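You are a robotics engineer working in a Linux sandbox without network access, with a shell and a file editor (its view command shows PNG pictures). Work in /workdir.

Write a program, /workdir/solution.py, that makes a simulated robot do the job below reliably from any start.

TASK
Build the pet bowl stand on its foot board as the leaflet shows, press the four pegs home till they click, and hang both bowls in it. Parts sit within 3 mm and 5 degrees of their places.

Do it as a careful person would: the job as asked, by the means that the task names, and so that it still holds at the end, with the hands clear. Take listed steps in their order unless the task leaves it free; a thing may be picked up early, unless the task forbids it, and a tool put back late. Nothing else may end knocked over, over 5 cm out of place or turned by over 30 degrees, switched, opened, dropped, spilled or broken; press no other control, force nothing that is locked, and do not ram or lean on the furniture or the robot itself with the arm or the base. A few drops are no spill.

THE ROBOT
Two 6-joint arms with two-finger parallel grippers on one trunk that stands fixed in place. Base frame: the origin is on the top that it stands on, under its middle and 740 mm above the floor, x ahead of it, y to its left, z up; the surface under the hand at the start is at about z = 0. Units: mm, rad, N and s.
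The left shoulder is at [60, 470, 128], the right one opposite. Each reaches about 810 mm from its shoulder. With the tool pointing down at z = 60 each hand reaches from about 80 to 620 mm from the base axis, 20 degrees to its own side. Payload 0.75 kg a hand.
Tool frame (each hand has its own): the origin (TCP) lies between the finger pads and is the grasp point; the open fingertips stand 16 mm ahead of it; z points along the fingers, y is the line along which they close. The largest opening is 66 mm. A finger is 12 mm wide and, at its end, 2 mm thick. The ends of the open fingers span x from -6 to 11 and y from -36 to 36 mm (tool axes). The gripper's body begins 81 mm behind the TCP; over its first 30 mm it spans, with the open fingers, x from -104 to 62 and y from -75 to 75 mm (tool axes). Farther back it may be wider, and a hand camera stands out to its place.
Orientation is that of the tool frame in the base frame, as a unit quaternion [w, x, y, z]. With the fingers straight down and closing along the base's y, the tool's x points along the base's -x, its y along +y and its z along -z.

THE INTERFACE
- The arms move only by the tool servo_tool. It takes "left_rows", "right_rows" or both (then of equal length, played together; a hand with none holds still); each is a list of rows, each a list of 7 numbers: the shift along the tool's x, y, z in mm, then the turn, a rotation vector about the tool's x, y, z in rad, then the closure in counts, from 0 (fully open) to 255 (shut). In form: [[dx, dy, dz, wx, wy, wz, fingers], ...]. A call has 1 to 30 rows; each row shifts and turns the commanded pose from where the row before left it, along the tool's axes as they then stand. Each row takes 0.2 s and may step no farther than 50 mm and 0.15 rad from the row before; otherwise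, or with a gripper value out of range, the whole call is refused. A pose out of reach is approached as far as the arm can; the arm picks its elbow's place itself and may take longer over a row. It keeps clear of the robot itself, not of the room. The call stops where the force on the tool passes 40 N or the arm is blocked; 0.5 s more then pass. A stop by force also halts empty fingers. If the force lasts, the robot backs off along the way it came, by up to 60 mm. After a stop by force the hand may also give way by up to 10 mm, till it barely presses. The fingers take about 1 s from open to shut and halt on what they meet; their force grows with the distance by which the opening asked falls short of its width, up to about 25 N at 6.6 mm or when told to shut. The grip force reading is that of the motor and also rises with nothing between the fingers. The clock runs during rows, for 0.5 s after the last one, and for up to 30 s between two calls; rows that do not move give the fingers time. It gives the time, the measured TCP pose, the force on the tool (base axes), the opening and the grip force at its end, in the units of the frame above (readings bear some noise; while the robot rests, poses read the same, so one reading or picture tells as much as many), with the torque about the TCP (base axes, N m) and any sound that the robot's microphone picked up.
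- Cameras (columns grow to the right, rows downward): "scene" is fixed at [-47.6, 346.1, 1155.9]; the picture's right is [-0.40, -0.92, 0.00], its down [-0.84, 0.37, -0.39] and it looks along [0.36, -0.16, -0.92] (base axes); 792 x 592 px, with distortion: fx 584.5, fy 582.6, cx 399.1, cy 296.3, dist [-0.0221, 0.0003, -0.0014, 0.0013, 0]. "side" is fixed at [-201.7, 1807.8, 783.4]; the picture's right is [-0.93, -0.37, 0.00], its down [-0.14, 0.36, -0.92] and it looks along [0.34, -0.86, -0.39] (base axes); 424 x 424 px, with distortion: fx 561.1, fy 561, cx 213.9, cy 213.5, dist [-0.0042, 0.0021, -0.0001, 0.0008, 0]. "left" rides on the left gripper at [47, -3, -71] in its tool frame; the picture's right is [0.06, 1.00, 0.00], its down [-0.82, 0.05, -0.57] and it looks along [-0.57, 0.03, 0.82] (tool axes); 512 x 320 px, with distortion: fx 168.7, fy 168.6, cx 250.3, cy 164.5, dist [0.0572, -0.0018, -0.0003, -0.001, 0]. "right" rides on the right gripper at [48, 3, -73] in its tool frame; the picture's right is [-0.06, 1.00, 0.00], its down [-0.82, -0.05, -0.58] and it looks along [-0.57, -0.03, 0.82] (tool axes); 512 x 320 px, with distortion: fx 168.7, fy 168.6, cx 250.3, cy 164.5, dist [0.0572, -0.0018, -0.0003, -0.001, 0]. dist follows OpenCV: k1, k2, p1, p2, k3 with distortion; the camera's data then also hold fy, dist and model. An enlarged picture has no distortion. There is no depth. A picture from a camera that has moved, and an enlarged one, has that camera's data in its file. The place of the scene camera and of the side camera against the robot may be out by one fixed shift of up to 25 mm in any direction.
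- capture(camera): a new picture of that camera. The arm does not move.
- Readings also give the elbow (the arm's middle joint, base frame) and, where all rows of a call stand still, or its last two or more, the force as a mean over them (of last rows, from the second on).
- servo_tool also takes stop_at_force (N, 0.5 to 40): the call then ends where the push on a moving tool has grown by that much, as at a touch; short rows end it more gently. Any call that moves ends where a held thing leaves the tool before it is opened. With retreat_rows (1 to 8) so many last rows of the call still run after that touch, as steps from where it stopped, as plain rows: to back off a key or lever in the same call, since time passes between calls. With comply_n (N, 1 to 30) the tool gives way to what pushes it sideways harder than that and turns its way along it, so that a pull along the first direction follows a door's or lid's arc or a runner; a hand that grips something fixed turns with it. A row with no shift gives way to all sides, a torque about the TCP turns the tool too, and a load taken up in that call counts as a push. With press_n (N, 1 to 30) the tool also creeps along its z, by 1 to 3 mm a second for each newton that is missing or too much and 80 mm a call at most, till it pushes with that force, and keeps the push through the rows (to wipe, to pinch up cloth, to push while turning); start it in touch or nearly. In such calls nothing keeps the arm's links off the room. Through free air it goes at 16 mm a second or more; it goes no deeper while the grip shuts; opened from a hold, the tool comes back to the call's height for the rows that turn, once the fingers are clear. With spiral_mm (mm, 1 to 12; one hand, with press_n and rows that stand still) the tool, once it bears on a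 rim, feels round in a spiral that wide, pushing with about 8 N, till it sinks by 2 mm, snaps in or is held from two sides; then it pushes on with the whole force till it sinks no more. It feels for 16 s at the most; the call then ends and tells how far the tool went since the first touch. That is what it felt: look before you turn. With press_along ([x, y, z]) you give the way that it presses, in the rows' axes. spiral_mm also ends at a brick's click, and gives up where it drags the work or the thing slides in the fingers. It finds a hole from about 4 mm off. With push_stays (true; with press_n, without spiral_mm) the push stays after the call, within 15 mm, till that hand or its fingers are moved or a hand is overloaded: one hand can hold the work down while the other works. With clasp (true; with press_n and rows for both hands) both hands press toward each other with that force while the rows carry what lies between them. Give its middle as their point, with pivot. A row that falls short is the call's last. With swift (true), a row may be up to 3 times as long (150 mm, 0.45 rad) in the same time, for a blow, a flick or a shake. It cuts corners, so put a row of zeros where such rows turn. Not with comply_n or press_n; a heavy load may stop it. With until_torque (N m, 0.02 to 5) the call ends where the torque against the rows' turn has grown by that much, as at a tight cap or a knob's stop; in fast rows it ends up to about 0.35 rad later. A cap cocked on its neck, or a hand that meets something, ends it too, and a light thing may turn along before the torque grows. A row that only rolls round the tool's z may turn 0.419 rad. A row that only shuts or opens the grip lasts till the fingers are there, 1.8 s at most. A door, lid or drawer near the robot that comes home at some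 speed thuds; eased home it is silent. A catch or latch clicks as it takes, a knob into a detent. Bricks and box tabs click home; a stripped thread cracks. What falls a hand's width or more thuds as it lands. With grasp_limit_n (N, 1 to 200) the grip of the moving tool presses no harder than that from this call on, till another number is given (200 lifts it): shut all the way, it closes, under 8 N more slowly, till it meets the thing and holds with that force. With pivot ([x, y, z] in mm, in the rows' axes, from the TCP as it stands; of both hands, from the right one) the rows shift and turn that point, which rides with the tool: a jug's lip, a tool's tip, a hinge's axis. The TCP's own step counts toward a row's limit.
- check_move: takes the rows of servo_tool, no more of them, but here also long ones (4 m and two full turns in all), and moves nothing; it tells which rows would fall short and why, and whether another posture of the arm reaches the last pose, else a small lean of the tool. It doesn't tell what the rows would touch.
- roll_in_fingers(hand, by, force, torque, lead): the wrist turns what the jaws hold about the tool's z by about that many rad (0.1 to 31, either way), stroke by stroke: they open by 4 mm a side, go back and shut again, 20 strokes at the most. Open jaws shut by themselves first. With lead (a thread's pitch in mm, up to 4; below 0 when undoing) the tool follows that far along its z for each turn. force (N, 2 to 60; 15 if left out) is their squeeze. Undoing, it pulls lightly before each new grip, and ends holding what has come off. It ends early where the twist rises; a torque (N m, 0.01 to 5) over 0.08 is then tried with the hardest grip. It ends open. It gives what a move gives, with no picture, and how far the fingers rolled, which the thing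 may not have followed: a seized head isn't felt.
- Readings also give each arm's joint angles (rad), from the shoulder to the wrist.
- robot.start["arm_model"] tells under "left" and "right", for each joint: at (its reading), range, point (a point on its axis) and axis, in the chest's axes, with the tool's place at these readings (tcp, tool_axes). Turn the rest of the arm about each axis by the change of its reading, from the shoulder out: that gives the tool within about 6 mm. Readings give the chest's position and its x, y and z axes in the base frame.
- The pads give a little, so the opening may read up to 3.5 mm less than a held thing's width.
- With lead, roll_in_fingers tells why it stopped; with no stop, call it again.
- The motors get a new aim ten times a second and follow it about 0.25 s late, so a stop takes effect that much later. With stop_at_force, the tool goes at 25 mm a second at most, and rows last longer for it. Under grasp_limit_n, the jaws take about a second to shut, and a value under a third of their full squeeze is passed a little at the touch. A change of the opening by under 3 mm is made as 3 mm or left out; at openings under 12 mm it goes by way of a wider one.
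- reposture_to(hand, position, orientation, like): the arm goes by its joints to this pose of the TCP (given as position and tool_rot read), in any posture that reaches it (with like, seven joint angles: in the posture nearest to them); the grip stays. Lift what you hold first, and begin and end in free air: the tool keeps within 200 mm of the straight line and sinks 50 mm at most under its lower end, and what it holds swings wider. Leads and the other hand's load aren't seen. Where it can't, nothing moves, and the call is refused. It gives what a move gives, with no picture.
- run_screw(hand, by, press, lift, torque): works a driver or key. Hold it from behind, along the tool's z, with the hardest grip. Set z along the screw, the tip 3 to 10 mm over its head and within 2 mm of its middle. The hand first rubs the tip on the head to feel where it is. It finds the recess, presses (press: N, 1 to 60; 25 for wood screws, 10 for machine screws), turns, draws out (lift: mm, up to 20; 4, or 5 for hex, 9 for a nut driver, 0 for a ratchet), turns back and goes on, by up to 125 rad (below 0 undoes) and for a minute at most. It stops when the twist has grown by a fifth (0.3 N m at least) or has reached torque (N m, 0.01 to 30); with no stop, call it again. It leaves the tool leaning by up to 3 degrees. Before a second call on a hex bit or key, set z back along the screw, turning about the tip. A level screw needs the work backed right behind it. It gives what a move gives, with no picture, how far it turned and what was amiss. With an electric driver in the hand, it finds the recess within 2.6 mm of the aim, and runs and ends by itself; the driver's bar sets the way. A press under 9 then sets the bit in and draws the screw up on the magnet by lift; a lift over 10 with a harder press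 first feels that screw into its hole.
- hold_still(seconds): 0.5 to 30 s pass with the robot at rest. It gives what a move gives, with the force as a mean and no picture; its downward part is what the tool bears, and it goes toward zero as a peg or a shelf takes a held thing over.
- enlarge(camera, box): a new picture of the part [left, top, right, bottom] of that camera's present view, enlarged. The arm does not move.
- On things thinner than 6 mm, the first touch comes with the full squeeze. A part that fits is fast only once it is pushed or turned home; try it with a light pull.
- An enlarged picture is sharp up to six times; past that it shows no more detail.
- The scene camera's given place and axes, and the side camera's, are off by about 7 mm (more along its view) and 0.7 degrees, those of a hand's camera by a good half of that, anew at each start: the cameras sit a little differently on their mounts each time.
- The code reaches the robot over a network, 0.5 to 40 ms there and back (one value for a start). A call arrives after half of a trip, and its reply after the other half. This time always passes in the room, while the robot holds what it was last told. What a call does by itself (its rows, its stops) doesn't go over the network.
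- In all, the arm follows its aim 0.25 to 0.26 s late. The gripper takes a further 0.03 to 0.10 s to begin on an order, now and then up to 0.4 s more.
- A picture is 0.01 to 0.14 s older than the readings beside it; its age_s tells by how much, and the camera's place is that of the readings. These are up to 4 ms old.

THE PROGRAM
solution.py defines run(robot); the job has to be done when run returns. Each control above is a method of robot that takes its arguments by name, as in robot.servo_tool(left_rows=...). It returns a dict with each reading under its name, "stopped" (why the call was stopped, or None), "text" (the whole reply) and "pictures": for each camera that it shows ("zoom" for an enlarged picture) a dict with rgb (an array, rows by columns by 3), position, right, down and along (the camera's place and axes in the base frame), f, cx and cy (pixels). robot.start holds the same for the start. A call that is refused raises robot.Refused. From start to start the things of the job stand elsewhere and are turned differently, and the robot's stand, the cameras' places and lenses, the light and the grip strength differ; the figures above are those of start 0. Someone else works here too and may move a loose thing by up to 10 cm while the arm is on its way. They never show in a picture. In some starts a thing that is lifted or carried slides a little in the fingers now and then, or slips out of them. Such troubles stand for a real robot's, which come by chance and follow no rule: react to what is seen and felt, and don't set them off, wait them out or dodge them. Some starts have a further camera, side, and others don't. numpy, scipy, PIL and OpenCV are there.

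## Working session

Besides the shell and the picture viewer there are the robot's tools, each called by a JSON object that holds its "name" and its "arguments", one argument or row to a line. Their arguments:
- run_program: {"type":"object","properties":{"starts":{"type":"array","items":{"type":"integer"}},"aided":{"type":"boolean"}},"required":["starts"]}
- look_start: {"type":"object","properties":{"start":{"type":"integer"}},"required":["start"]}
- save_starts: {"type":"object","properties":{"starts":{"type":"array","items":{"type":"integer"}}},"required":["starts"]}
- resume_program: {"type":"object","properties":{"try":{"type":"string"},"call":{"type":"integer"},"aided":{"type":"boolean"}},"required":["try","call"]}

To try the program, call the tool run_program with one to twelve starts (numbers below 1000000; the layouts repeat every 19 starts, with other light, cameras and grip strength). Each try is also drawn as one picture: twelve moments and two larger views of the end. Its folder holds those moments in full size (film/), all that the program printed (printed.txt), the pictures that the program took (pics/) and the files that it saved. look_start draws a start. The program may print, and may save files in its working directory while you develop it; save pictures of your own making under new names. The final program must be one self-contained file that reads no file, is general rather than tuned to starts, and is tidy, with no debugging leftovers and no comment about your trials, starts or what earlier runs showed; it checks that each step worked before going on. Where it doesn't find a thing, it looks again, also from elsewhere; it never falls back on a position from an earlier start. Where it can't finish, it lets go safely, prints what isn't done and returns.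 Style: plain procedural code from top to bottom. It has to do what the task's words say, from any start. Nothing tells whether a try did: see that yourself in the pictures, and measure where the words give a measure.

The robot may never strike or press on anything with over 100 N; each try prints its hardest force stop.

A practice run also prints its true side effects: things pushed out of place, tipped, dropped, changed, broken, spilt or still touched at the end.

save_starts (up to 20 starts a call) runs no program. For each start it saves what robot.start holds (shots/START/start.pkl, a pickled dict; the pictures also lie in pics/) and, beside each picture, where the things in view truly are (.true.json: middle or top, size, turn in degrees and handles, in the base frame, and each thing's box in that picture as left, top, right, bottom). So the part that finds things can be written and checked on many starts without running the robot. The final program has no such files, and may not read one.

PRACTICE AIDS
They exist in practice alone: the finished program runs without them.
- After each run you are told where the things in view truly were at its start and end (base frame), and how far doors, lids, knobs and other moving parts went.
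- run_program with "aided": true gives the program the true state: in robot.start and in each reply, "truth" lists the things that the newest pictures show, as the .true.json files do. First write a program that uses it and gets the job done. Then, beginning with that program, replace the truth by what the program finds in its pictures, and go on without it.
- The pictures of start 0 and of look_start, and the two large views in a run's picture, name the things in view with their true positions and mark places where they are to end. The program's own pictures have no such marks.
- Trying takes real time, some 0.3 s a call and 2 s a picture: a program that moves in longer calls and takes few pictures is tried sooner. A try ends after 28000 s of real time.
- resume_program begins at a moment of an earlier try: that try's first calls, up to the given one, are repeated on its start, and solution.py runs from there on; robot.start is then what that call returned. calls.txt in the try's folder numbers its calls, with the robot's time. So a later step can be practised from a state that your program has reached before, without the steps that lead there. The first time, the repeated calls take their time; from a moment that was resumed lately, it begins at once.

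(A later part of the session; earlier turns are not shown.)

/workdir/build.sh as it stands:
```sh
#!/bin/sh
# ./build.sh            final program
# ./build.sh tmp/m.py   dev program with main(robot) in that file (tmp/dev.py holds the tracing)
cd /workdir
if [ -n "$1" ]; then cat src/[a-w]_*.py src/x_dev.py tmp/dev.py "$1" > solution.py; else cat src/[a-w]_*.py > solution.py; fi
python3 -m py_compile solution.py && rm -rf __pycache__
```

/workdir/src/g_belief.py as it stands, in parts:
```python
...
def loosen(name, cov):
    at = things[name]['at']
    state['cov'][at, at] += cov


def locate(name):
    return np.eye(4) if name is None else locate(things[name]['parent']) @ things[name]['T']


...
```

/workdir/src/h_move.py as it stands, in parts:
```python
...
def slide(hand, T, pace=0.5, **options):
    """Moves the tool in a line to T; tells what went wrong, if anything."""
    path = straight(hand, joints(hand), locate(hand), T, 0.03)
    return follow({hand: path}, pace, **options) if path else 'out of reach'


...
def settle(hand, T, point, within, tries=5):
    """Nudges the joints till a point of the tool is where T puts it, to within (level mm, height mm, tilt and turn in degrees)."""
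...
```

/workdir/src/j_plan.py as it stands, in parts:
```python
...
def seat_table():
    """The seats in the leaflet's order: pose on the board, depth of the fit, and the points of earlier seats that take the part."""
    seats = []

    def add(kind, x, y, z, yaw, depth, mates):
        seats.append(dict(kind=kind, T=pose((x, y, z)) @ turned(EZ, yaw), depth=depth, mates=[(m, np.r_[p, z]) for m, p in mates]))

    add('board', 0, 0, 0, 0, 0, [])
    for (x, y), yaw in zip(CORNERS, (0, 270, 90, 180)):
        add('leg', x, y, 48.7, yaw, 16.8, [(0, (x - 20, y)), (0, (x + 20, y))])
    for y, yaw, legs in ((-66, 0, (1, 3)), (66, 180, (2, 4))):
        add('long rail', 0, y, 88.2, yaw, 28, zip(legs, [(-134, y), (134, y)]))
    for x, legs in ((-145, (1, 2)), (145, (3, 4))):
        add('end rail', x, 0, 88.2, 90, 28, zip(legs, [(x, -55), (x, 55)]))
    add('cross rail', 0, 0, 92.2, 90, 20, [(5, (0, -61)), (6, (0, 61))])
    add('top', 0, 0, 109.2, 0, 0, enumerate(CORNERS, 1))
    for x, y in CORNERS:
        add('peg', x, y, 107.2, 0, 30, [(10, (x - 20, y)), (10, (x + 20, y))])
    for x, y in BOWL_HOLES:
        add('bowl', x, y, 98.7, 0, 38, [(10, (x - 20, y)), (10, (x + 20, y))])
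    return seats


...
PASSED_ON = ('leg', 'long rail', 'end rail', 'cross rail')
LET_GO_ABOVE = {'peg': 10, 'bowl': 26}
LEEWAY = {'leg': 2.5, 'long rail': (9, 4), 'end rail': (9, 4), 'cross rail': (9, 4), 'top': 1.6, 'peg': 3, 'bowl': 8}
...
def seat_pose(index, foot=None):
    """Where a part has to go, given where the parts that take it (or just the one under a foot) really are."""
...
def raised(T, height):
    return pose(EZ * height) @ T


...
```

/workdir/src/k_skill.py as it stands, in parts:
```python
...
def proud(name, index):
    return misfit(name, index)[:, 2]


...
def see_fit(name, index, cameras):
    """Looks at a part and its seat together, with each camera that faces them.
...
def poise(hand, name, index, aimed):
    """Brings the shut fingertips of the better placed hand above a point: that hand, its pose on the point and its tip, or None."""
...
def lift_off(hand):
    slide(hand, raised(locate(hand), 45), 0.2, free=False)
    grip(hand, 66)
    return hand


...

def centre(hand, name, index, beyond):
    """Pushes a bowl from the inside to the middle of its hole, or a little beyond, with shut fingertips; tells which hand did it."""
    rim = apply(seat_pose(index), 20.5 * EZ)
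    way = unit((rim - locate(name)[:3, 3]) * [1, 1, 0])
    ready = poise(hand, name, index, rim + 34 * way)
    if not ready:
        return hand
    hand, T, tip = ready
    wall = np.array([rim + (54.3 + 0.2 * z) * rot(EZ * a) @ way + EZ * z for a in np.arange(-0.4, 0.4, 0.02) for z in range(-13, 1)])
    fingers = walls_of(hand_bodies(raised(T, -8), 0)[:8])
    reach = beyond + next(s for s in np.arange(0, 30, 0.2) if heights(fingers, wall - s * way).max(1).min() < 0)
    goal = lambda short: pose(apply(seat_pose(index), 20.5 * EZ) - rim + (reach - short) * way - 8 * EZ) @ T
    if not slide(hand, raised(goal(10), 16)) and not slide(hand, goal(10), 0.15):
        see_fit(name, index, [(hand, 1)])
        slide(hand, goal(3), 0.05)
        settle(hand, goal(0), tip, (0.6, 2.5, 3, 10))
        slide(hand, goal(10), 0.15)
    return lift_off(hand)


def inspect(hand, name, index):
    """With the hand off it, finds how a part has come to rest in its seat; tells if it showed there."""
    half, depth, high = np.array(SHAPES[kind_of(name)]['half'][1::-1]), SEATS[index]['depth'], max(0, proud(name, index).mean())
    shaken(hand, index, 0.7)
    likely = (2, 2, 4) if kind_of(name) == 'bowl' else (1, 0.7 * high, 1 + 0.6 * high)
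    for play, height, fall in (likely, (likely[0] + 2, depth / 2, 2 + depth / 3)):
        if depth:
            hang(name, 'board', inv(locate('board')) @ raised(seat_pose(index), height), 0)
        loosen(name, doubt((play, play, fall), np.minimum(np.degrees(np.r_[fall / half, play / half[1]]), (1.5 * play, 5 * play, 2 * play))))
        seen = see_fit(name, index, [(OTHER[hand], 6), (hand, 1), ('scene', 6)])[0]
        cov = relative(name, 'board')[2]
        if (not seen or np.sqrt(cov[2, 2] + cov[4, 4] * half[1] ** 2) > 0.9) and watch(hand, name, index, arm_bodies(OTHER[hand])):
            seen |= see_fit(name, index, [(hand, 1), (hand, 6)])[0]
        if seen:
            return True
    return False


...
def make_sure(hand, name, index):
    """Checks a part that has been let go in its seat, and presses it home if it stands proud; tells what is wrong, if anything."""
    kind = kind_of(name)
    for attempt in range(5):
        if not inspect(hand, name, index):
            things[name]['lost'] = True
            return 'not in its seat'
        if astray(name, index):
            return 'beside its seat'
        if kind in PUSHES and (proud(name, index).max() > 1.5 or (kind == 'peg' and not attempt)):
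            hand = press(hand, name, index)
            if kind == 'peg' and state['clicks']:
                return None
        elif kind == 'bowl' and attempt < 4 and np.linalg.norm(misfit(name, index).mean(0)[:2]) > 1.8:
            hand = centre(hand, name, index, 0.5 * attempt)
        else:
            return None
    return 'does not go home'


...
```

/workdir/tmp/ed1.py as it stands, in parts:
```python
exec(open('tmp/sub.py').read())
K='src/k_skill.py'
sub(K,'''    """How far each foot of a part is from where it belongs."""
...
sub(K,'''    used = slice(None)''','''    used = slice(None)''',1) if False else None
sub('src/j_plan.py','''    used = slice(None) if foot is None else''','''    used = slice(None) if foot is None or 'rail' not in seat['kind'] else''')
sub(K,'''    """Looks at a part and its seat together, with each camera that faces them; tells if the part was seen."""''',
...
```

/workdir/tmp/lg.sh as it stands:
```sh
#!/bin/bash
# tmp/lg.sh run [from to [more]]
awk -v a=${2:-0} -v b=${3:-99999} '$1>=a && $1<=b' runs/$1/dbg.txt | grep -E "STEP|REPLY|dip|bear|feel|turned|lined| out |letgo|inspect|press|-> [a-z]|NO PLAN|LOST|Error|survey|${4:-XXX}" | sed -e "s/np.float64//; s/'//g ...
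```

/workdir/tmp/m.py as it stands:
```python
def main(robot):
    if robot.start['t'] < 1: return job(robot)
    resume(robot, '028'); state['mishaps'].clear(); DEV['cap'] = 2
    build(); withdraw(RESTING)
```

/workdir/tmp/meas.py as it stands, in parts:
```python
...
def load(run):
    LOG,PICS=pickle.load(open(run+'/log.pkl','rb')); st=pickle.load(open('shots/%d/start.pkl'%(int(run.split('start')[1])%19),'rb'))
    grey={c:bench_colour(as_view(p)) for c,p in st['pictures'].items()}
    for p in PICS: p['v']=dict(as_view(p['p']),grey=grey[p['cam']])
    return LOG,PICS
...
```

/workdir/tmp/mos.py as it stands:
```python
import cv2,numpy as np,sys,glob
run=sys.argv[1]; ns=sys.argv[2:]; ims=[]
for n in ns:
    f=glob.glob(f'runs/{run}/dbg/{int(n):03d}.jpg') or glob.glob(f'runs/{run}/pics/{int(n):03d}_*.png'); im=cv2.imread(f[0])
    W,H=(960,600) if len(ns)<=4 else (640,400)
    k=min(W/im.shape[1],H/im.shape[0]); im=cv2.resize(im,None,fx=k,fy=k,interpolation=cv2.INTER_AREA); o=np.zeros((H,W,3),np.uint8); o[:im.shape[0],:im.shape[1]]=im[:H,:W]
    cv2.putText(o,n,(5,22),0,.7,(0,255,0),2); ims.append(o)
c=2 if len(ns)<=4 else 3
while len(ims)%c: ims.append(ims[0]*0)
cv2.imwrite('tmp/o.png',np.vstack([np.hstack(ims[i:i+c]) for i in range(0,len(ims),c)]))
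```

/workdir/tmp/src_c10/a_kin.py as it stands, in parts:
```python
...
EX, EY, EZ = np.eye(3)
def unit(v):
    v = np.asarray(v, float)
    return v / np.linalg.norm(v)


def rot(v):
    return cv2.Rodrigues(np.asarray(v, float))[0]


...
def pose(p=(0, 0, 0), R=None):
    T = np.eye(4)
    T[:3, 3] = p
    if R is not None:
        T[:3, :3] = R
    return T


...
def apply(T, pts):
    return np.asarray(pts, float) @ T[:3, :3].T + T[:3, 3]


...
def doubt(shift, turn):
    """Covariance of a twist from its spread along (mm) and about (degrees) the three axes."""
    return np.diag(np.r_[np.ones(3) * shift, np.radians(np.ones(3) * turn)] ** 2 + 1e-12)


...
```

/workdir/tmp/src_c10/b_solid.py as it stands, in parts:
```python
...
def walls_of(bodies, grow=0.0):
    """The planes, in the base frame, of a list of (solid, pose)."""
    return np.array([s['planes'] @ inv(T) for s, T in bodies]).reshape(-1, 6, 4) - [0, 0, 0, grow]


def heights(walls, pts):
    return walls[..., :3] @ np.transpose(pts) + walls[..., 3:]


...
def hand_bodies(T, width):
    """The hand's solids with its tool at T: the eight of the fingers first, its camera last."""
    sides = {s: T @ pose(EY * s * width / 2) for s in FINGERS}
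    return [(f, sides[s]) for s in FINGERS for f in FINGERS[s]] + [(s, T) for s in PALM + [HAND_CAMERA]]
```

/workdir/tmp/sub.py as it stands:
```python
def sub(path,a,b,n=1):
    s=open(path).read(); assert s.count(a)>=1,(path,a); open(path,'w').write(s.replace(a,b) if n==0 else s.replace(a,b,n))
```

```bash
cd /workdir; tmp/lg.sh 030_start9 864 2000 "centre|settle|obs.*bowl.*False" | cut -c1-170 | grep -v "^8[67]" | head -60
```

```text
880 943 obs right bowl 2 False 0.57 [ 0.2 0.1 0.5 0. 0.2 -0. ] prior [0.3 0.4 0.4 0.3 0.3 1.3]
886 948 settle True 2 [ 0.8 0.1 -2.3 -0.9 -0.1 -0.1] -> [-0.2 0.1 -1.2 -1.1 -0.1 -0.5]
888 948 settle True 0 [ 0.1 0.3 -1.3 -1.1 -0.2 -0.5] -> [ 0.1 0.3 -1.3 -1.1 -0.2 -0.5]
888 948 lined -0.0 tilt 30 [[-0.3 0.1 30.8] [-0.8 -0.4 31.8] [-0.3 -0.9 31.7] [0.2 -0.4 30.8]] [0.5 0.4 0.5]
889 950 dip 4.3 [[-1.4 0.6 26.6] [-2.0 -0.0 27.8] [-1.4 -0.6 26.4] [-0.7 -0.0 25.2]] [ 1.3 -0.1 0.6] F [2.2, 4.2, -1.1]
889 950 letgo [[-1.4 0.6 26.6] [-2.0 -0.0 27.8] [-1.4 -0.6 26.4] [-0.7 -0.0 25.2]] [ 1.3 -0.1 0.6] F [2.2, 4.2, -1.1]
895 954 inspect True [[2.2 -1.4 -0.9] [2.2 -1.4 -0.5] [2.2 -1.4 -0.4] [2.1 -1.4 -0.8]] [ 0.2 0.3 -0. ] sd [0.3 0.2 0.3 0.2 0.2 1.8]
906 972 settle True 3 [-2.1 1. -0.1 0.1 0.1 -0.2] -> [-0.6 0.1 0.9 0.1 0.5 1.3]
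909 976 centre left bowl 2 15 0.0 -> left 
911 976 inspect True [[-2.3 1.4 -1.2] [-2.3 1.4 -1.0] [-2.3 1.4 -1.1] [-2.3 1.4 -1.3]] [ 0.1 0.1 -0. ] sd [0.6 0.3 0.5 0.4 0.4 1.8]
921 987 settle True 3 [ 3.1 -0.7 -0.4 -0.2 -0.1 -0. ] -> [ 0.1 0.2 -0.1 -0.4 0.1 -0.6]
924 992 centre left bowl 2 15 0.5 -> left 
926 992 obs scene bowl 2 False 0.62 [ 1.9 -0. -1.1 -2.9 4.3 0. ] prior [0.5 0.4 0.5 1.1 1.5 1.8]
929 995 inspect True [[1.1 -2.0 -0.0] [0.9 -2.2 1.4] [1.1 -2.4 1.2] [1.3 -2.2 -0.2]] [0.7 0.6 0.2] sd [0.7 0.4 0.3 0.2 0.2 1.8]
934 1001 obs left bowl 2 False 0.44 [-0. 0.4 -0.3 -0.2 -0.1 0. ] prior [0.2 0.3 0.3 0.2 0.2 1.8]
935 1002 settle True 1 [-0.3 0.4 -2.9 -0.1 -0.1 0.1] -> [-0.7 0.2 0.2 -0.8 0.1 0.2]
936 1004 dip 4.0 [[1.2 -2.0 -0.3] [1.0 -2.2 1.0] [1.2 -2.4 1.1] [1.4 -2.2 -0.3]] [0.6 0.7 0.2] F [-0.1, 3.3, 6.2]
937 1005 bear 4 None short [-0.6 0.3 -1.1] tilt 0 F [-0.3, -0.5, 19.6]
939 1009 pressed left
941 1009 inspect True [[1.3 -1.8 -1.2] [1.4 -1.7 -0.1] [1.3 -1.6 0.3] [1.2 -1.7 -0.8]] [ 0.4 0.7 -0.1] sd [0.8 0.3 0.5 0.4 0.4 1.8]
950 1018 settle True 2 [-2.1 1.5 -0.2 -0. 0.1 0. ] -> [-0.5 0.4 0.1 0.2 0.2 1.1]
953 1024 centre left bowl 2 15 1.5 -> left 
955 1024 inspect True [[-1.5 1.8 -1.0] [-1.4 1.9 -1.8] [-1.5 1.9 -1.7] [-1.6 1.9 -0.9]] [-0.4 -0.4 -0.1] sd [0.9 0.3 0.4 0.4 0.4 1.8]
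955 1024 STEP pick left bowl 1 37 [(left, 0)] -0.1 cpu 0
962 1032 settle True 1 [-0.8 -1.2 -2.1 -0.3 -0.1 0.5] -> [-0.1 1.3 -1. -0.1 -0.1 0.5]
965 1034 STEP place left 16 34.5 [(left, 10)] -0.6 cpu 0
975 1046 obs scene bowl 1 False 0.63 [ 0.1 -0.1 0.4 -0.1 0.1 -0. ] prior [0.2 0.2 0.3 0.2 0.2 1.3]
980 1051 settle False 5 [ 0.2 0.2 -1.8 -0.2 -0.1 0. ] -> [-0.7 -0.2 0.3 0.2 -0.2 -0.6]
983 1052 settle True 1 [-0.6 -0.1 0. 0.4 -0.2 -0.5] -> [ 0.2 0.1 0.7 0.3 -0.3 -0.2]
983 1052 lined -0.0 tilt 30 [[-0.2 0.1 29.0] [-0.4 -0.2 28.4] [-0.2 -0.4 29.5] [0.1 -0.2 30.2]] [-0.9 0.2 0.2]
984 1053 dip 2.1 [[-0.6 0.6 25.3] [-0.6 0.5 25.3] [-0.6 0.5 26.1] [-0.5 0.5 26.1]] [-0.4 0.4 0. ] F [-2.1, 1.9, 1.4]
984 1053 letgo [[-0.6 0.6 25.3] [-0.6 0.5 25.3] [-0.6 0.5 26.1] [-0.5 0.5 26.1]] [-0.4 0.4 0. ] F [-2.1, 1.9, 1.4]
990 1057 inspect True [[1.2 -1.9 -0.4] [1.2 -1.9 -0.2] [1.2 -1.9 -0.6] [1.2 -1.9 -0.8]] [ 0.3 -0.1 0. ] sd [0.7 0.3 0.3 0.2 0.2 1.8]
1003 1075 settle True 5 [-2.1 3.6 -0.5 -0. 0.2 0.2] -> [-0.1 0.1 -0.4 -0.1 0.7 -0. ]
1006 1080 centre left bowl 1 16 0.0 -> left 
1008 1080 inspect True [[-0.2 1.6 -1.1] [-0.1 1.7 -0.6] [-0.2 1.8 -2.3] [-0.2 1.7 -2.8]] [ 1. -0.6 -0.1] sd [0.8 0.3 0.4 0.4 0.5 1.8]
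```

```bash
cd /workdir; cat > tmp/t1.py <<'EOF'
import pickle,numpy as np
np.set_printoptions(suppress=True,precision=1,linewidth=180)
c=pickle.load(open('runs/030_start9/calls.pkl','rb'))
for a,b in ((900,906),(915,921),(945,950),(995,1003)):
    end=np.array(c[b-865][2]['left_position']); P=[(n,np.array(c[n-865][2]['left_position'])-end) for n in range(a,b+1) if c[n-865][0]=='servo_tool']
    w=-P[1][1]*[1,1,0]; w/=np.linalg.norm(w)
    print([(n,round(float(p@w),1),round(float(p[2]),1)) for n,p in P])
EOF
python3 tmp/t1.py; awk '$1>=896 && $1<=903' runs/030_start9/dbg.txt | cut -c1-110; python3 tmp/mos.py 030_start9 902 1000 2>/dev/null || python3 tmp/mos.py 030_start9 902 997
```

```text
[(900, -11.0, 17.5), (901, -10.0, 2.0), (903, -2.2, 1.0), (904, -1.2, 0.0), (905, -0.3, -0.1), (906, 0.0, 0.0)]
[(915, -9.7, 17.6), (916, -9.8, 0.0), (918, -3.1, 0.4), (919, -0.0, 0.5), (920, 0.4, 0.7), (921, 0.0, 0.0)]
[(945, -9.7, 16.8), (946, -10.4, 0.8), (948, -2.0, 0.3), (949, -0.1, 0.1), (950, 0.0, 0.0)]
[(995, -10.5, 16.0), (996, -10.7, -0.6), (998, -3.9, 0.1), (999, -0.9, 0.8), (1000, -0.6, 0.7), (1001, -0.4, 0.5), (1002, -0.3, 0.3), (1003, 0.0, 0.0)]
896   960 travel right . -> None 
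897   963 travel left . -> None 
898   963    obs left  top True 0.99 [-0.1  0.6 -0.2 -0.1 -0.1  0.1] prior [0.7 0.8 0.7 0.2 0.2 0.2]
898   963    obs left  bowl 2 True 0.93 [-0.5 -0.4 -0.4 -0.2 -0.2  0. ] prior [0.2 0.2 0.3 0.3 0.2 1.8]
899   964 grip left 0 -> 0.0 
900   965 slide left . -> None 
901   967 slide left . 0.1 -> None 
902   967    obs left  top True 0.98 [-0.   0.2 -0.4 -0.1  0.  -0. ] prior [0.4 0.5 0.5 0.2 0.2 0.1]
902   967    obs left  bowl 2 True 0.82 [-0.3 -0.2 -0.1  0.  -0.1  0. ] prior [0.2 0.2 0.3 0.2 0.2 1.8]
903   969 slide left . 0.1 -> None 
```

```bash
cd /workdir; cat > tmp/e.py <<'EOF'
from sub import sub
K='src/k_skill.py'
s=open(K).read(); i=s.index('def centre('); j=s.index('def inspect(')
s=s[:i]+'''def centre(hand, name, index):
    """Nudges a bowl from the inside to the middle of its hole, with a look after each nudge; tells which hand did it."""
    rim = apply(seat_pose(index), 20.5 * EZ)
    way = unit((rim - locate(name)[:3, 3]) * [1, 1, 0])
    ready = poise(hand, name, index, rim + 30 * way)
    if not ready:
        return hand
    hand, T, tip = ready
    wall = np.array([rim + (45 + 0.2 * z) * rot(EZ * a) @ way + EZ * z for a in np.arange(-0.4, 0.4, 0.02) for z in range(-13, 1)])
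    fingers = walls_of(hand_bodies(raised(T, -8), 0)[:8])
    out = next(s for s in np.arange(-20, 30, 0.2) if heights(fingers, wall - s * way).max(1).min() < 0)
    goal = lambda reach: pose(reach * way - 8 * EZ) @ T
    if not slide(hand, raised(goal(out), 16)) and not slide(hand, goal(out), 0.15):
        for _ in range(8):
            loosen(name, doubt((0.8, 0.8, 0), 0))
            seen = see_fit(name, index, [(hand, 1), ('scene', 6)])[0]
            short = (seat_pose(index) - locate(name))[:3, 3] @ way
            if short < 0.8 or not seen:
                break
            out += min(short, 1.8)
            settle(hand, goal(out), tip, (0.5, 2.5, 3, 10), 3)
        slide(hand, goal(out - 8), 0.15)
    return lift_off(hand)


'''+s[j:]
s=s.replace("centre(hand, name, index, 0.5 * attempt)","centre(hand, name, index)")
s=s.replace("(proud(name, index).max() > 1.5 or (kind","(proud(name, index).max() > 1.5 + (kind == 'bowl') or (kind")
open(K,'w').write(s)
sub('src/j_plan.py',"add('bowl', x, y, 98.7, 0, 38,","add('bowl', x, y, 98.2, 0, 38,")
sub('src/j_plan.py',"'bowl': 26}","'bowl': 26.5}")
EOF
PYTHONPATH=tmp python3 tmp/e.py; ./build.sh tmp/m.py; python3 -c "import solution"
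```

```text
(no output)
```

{"name": "resume_program", "arguments": {
  "try": "028_start9",
  "call": 864
}}

```text
start 9: the program ran to its end; ended at 1072 s after 176 calls; force stops 0; side effects: none; picture: runs/031_start9/film.png
truly, at the start (base frame, mm): foot board middle [169.0, 216.0, 12.0], turned 15.0 degrees; stand leg middle [177.0, -307.0, 15.0], turned -151.0 degrees; stand leg middle [263.0, -301.0, 15.0], turned -170.0 degrees; stand leg middle [312.0, -254.0, 15.0], turned -170.0 degrees; stand leg middle [369.0, -286.0, 15.0], turned -178.0 degrees; long rail middle [407.0, 188.0, 14.0], turned -89.0 degrees; end rail middle [402.0, 565.0, 14.0], turned -175.0 degrees; long rail middle [448.0, 189.0, 14.0], turned -89.0 degrees; end rail middle [382.0, 646.0, 14.0], turned 146.0 degrees; narrow cross rail middle [515.0, -256.0, 10.0], turned 162.0 degrees; two-hole stand top middle [350.0, 448.0, 7.0], turned -1.0 degrees; steel pet bowl middle [171.0, -85.0, 20.0], turned -111.0 degrees; steel pet bowl middle [410.0, -116.0, 20.0], turned -89.0 degrees; dark peg middle [500.0, 253.0, 25.0], turned -93.0 degrees; dark peg middle [498.0, 209.0, 25.0], turned -93.0 degrees; dark peg middle [380.0, -7.0, 7.0], turned 144.0 degrees
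truly, at the end (base frame, mm): foot board middle [169.0, 216.0, 12.0], turned 15.0 degrees; stand leg middle [12.0, 243.0, 60.0], turned -75.0 degrees; stand leg middle [293.0, 316.0, 60.0], turned -165.0 degrees; stand leg middle [326.0, 189.0, 60.0], turned 105.0 degrees; stand leg middle [45.0, 115.0, 60.0], turned 15.0 degrees; long rail middle [186.0, 152.0, 100.0], turned 15.0 degrees; end rail middle [309.0, 252.0, 100.0], turned 105.0 degrees; long rail middle [152.0, 280.0, 100.0], turned -165.0 degrees; end rail middle [29.0, 179.0, 100.0], turned -75.0 degrees; narrow cross rail middle [169.0, 216.0, 104.0], turned -75.0 degrees; two-hole stand top middle [169.0, 215.0, 121.0], turned -165.0 degrees; steel pet bowl middle [237.0, 233.0, 111.0], turned -50.0 degrees; steel pet bowl middle [101.0, 198.0, 111.0], turned -61.0 degrees; dark peg middle [45.0, 115.0, 119.0], turned -108.0 degrees; dark peg middle [293.0, 316.0, 119.0], turned 27.0 degrees; dark peg middle [326.0, 189.0, 119.0], turned -148.0 degrees
resume (np.float64(0.4000000000000057), '/workdir/runs/028_start9/ck_864.pkl')
seated 16 cpu 10 wall 270
```

```bash
cd /workdir; tmp/lg.sh 031_start9 890 2000 "centre|settle|obs.*bowl" | cut -c1-130 | awk '/letgo/{p=1} /STEP/{p=0} p||NR<30' | cut -d'p' -f1-3 | head -70
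```

```text
890 950 obs right bowl 2 True 0.80 [-0.2 -0. 0.1 0.3 0. 0. ] prior [0.4 0.4 0.4 0.2 0.2 1.3]
891 950 obs left bowl 2 True 0.75 [ 0.1 0. 0.2 -0.1 0.1 -0. ] prior [0.1 0.1 0.1 0.1 0.1 1.2]
891 950 settle True 0 [-0.1 -0. 0. -0.5 0.1 -0.1] -> [-0.1 -0. 0. -0.5 0.1 -0.1]
891 950 lined -0.0 tilt 30 [[-0.0 0.0 30.2] [-0.2 -0.1 30.3] [-0.0 -0.2 30.8] [0.1 -0.1 30.7]] [-0.2 0.3 0.1]
892 952 dip 3.4 [[-0.8 -0.2 28.2] [-0.9 -0.3 27.9] [-0.8 -0.4 27.8] [-0.7 -0.3 28.0]] [-0. -0.2 0.1] F [-0.5, -0.5, 2.3]
892 952 letgo [[-0.8 -0.2 28.2] [-0.9 -0.3 27.9] [-0.8 -0.4 27.8] [-0.7 -0.3 28.0]] [-0. -0.2 0.1] F [-0.5, -0.5, 2.3]
896 956 obs right bowl 2 True 0.95 [ 2.3 0.3 -2.6 0.2 -0.2 -0. ] prior [2.1 2.1 4. 3. 3.6 1.8]
897 956 obs left bowl 2 True 0.88 [ 1.2 -1.3 0. 0.1 0.5 -0. ] prior [0.3 0.5 0.4 0.3 0.3 1.8]
898 956 obs scene bowl 2 True 0.79 [-0.1 0. -0. 0.2 0. -0. ] prior [0.2 0.2 0.3 0.2 0.2 1.8]
898 956 inspect True [[2.8 -0.7 -0.3] [2.9 -0.6 0.1] [2.8 -0.6 0.0] [2.7 -0.6 -0.4]] [ 0.2 0.1 -0.1] sd [0.3 0.2 0.3 0.2 0.2 1.8]
901 965 obs left bowl 2 True 1.00 [-0.5 -0.2 -0.5 -0.2 -0.1 -0. ] prior [0.2 0.2 0.3 0.3 0.2 1.8]
905 969 obs left bowl 2 True 0.90 [-0.2 -0.2 -0.2 -0.1 -0.2 -0. ] prior [0.8 0.8 0.3 0.2 0.2 1.8]
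906 969 obs scene bowl 2 True 0.90 [ 0. -0.3 0.1 0. -0. 0. ] prior [0.3 0.3 0.2 0.2 0.2 1.8]
907 970 settle True 1 [-1.7 1.5 -0. 0.1 0.1 -0. ] -> [ 0.3 0.2 -0.9 0.3 0.1 0.4]
908 970 obs left bowl 2 True 0.86 [ 0.1 0.1 -0.1 -0.1 -0.1 -0. ] prior [0.8 0.8 0.2 0.2 0.2 1.8]
909 970 obs scene bowl 2 True 0.80 [-0.1 -0.2 0.1 0. -0. 0. ] prior [0.3 0.2 0.2 0.2 0.2 1.8]
911 972 settle True 2 [-1.4 0.2 -1. 0.3 0.1 0.4] -> [ 0.1 0.1 -1.1 0.3 0.1 0.8]
912 972 obs left bowl 2 True 0.81 [ 0.1 0.1 -0. -0.1 -0.1 -0. ] prior [0.8 0.8 0.2 0.2 0.2 1.8]
913 972 obs scene bowl 2 False 0.58 [ 0.2 -0. -0. -0. 0. 0. ] prior [0.3 0.2 0.2 0.2 0.2 1.8]
914 974 settle True 1 [-1.7 0.1 -1.1 0.3 0.1 0.8] -> [-0.2 0.3 -1. 0.3 0.3 1.2]
915 974 obs left bowl 2 True 0.81 [-0.8 0.2 -0.1 -0.1 -0.1 -0. ] prior [0.8 0.8 0.2 0.2 0.2 1.8]
916 974 obs scene bowl 2 False 0.48 [ 0. 0.1 -0. -0. 0. 0. ] prior [0.3 0.2 0.2 0.2 0.1 1.8]
918 976 settle True 2 [-2. 0.2 -1.1 0.3 0.4 1.2] -> [-0.3 -0. -1.3 0.3 0.3 1.5]
919 976 obs left bowl 2 True 0.85 [-3. 1.8 -0.1 -0.1 -0.1 -0. ] prior [0.8 0.8 0.2 0.2 0.2 1.8]
920 976 obs scene bowl 2 False 0.56 [ 0.1 -0.1 0. -0. 0. 0. ] prior [0.3 0.2 0.2 0.2 0.1 1.8]
923 981 centre left bowl 2 15 -> left cpu 1.1
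924 981 obs left bowl 2 True 1.00 [-1.5 1. -2.8 0. -0.2 -0. ] prior [2.1 2.1 4. 3. 3.6 1.8]
925 981 obs scene bowl 2 True 1.00 [-0.1 0.1 -0.1 0.2 0.1 -0. ] prior [0.3 0.3 0.4 0.4 0.5 1.8]
925 981 inspect True [[-1.5 1.1 -0.7] [-1.5 1.1 -0.7] [-1.5 1.1 -1.0] [-1.5 1.1 -0.9]] [ 0.1 -0.2 -0. ] sd [0.6 0.3 0.4 0.4 0.4 1.
927 982 obs left bowl 2 True 1.00 [-0.1 0.2 0.7 0.5 -0.1 -0. ] prior [0.3 0.3 0.4 0.4 0.4 1.8]
931 987 obs left bowl 2 True 1.00 [ 0.2 -0.2 0.3 0.2 -0.1 -0. ] prior [0.9 0.9 0.3 0.3 0.4 1.8]
932 987 obs scene bowl 2 True 0.82 [ 0.1 0.1 -0.1 0. -0.1 0. ] prior [0.4 0.3 0.3 0.3 0.3 1.8]
934 989 settle True 2 [ 1.3 -1. 0.8 0.1 -0. -0.1] -> [ 0. 0.5 1.3 0. -0.3 -0.1]
935 989 obs left bowl 2 True 1.00 [ 0.2 -0. -0.1 0.1 -0. 0. ] prior [0.8 0.8 0.2 0.3 0.3 1.8]
936 989 obs scene bowl 2 True 0.78 [-0.1 0. -0. 0. -0.1 0. ] prior [0.3 0.3 0.2 0.3 0.3 1.8]
937 990 settle True 1 [ 1.6 -0.1 1.1 0.1 -0.3 -0.2] -> [ 0.3 -0.3 0.6 0.1 -0.3 -0.3]
938 990 obs left bowl 2 True 1.00 [ 0.2 -0.1 0.2 0. -0. 0. ] prior [0.8 0.8 0.2 0.3 0.3 1.8]
939 990 obs scene bowl 2 True 0.74 [-0.4 -0.3 0.1 0. -0.1 0. ] prior [0.3 0.3 0.2 0.3 0.3 1.8]
940 991 settle True 1 [ 1.9 -0.7 0.7 0.1 -0.3 -0.3] -> [ 0.3 -0.1 0.3 0.3 -0.2 -0.6]
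941 991 obs left bowl 2 True 1.00 [-0. -0.1 0.2 0.1 0. 0. ] prior [0.8 0.8 0.2 0.3 0.2 1.8]
942 991 obs scene bowl 2 True 0.74 [-0.2 -0.1 0. -0. -0. 0. ] prior [0.3 0.3 0.2 0.2 0.3 1.8]
944 993 settle True 2 [ 1.8 -0.6 0.4 0.3 -0.2 -0.6] -> [-0.4 -0.2 -0.6 0.4 -0.1 -0.8]
945 993 obs left bowl 2 True 1.00 [ 1.3 -0.8 0.1 0.1 -0. 0. ] prior [0.8 0.8 0.2 0.2 0.2 1.8]
946 993 obs scene bowl 2 True 0.73 [ 0. -0.3 -0. 0. -0. 0. ] prior [0.3 0.3 0.2 0.2 0.2 1.8]
949 999 centre left bowl 2 15 -> left cpu 1.1
950 999 obs left bowl 2 True 1.00 [-0.4 0.1 -2. 1.8 -1.5 -0. ] prior [2.2 2.1 4. 3. 3.6 1.8]
951 999 obs scene bowl 2 True 0.77 [ 0.4 0.3 -0.1 -0.5 0.7 -0. ] prior [0.4 0.4 0.4 0.9 1. 1.8]
951 999 inspect True [[0.2 0.7 0.7] [0.2 0.7 1.2] [0.2 0.7 -0.9] [0.2 0.7 -1.4]] [ 1.3 -0.8 0. ] sd [0.7 0.3 0.4 0.7 0.7 1.8]
973 1020 letgo [[-0.1 0.5 27.1] [0.1 0.7 27.6] [-0.1 1.0 26.8] [-0.3 0.8 26.2]] [ 0.7 -0.1 -0.2] F [0.0, 2.3, 1.0]
977 1024 obs right bowl 1 True 0.96 [-0.2 -2.1 -2.2 -0.2 -0. -0. ] prior [2. 2.1 4. 3. 3.6 1.8]
978 1024 obs left bowl 1 True 0.81 [ 0.6 -2. -0.4 1. 0.3 -0.1] prior [0.7 0.5 0.5 0.3 0.3 1.8]
979 1024 obs scene bowl 1 False 0.59 [-0.4 0.4 -0. -0.2 -0.1 0. ] prior [0.2 0.2 0.3 0.2 0.2 1.8]
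979 1024 inspect True [[0.6 -2.7 0.2] [0.5 -2.8 0.6] [0.6 -3.0 0.5] [0.8 -2.8 0.0]] [0.3 0.1 0.1] sd [0.3 0.3 0.3 0.2 0.2 1.8]
981 1026 obs left bowl 1 True 0.86 [-0.5 0.5 -0.3 0.1 0.2 0. ] prior [0.4 0.3 0.3 0.3 0.3 1.8]
985 1031 obs left bowl 1 True 0.68 [-0.5 0.3 0.4 -0.2 0.2 0. ] prior [0.9 0.9 0.4 0.2 0.2 1.8]
986 1031 obs scene bowl 1 False 0.43 [ 0.1 -0. -0.1 -0. -0. -0. ] prior [0.4 0.4 0.2 0.2 0.2 1.8]
987 1032 settle True 1 [-0.2 2.2 -1.4 0.2 -0.1 -0.1] -> [-0.1 0.2 -2.4 0.4 -0. -0.4]
988 1032 obs left bowl 1 True 0.76 [ 0.1 -0. 0.2 -0.1 0.2 0. ] prior [0.8 0.8 0.2 0.2 0.2 1.8]
989 1032 obs scene bowl 1 False 0.43 [ 0. -0.1 -0.1 -0. -0. -0. ] prior [0.5 0.3 0.2 0.2 0.2 1.8]
992 1035 settle True 3 [-0.9 1.8 -2.3 0.3 -0. -0.4] -> [ 0.4 0.5 1.3 0.1 -0.9 -0.5]
993 1035 obs left bowl 1 True 0.82 [-0. 0.1 -0.1 -0. 0.1 0. ] prior [0.9 0.8 0.3 0.2 0.2 1.8]
994 1035 obs scene bowl 1 False 0.44 [-0. 0. -0.1 -0. 0. 0. ] prior [0.5 0.4 0.2 0.2 0.2 1.8]
995 1036 settle True 1 [-0.4 2.1 1.1 0.1 -0.9 -0.5] -> [ 0.1 0.2 1.3 0.2 -0.9 -0.8]
996 1036 obs left bowl 1 True 0.97 [-0.3 -0.3 -0.6 0.2 -0. -0. ] prior [0.8 0.8 0.2 0.2 0.2 1.8]
997 1036 obs scene bowl 1 False 0.42 [ 0.3 1.1 -0.2 -0.1 -0. 0. ] prior [0.5 0.4 0.2 0.2 0.2 1.8]
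1000 1039 settle False 3 [-0.7 1.9 1.1 0.2 -0.9 -0.8] -> [-0. 0.8 1.8 0.6 -0.8 -0.8]
1001 1039 obs left bowl 1 True 0.88 [-0.3 1.1 -0.8 0.2 -0.1 -0. ] prior [0.8 0.9 0.3 0.2 0.2 1.8]
1002 1039 obs scene bowl 1 False 0.42 [ 0.5 1.5 -0.3 -0.1 -0. 0. ] prior [0.6 0.4 0.2 0.2 0.2 1.8]
1003 1040 settle True 1 [-0.7 2.3 1.4 0.6 -0.8 -0.8] -> [ 0.2 0.4 1. 0.9 -0.8 -1.2]
1004 1040 obs left bowl 1 True 0.85 [-0.2 1.9 -0.3 0.1 -0.1 -0. ] prior [0.8 0.8 0.3 0.2 0.2 1.8]
```

```bash
cd /workdir; df -h . | tail -1; du -sh runs; du -sh runs/024_start2
```

```text
/dev/vda        252G  8.7G   73G  11% /
7.2G	runs
797M	runs/024_start2
```

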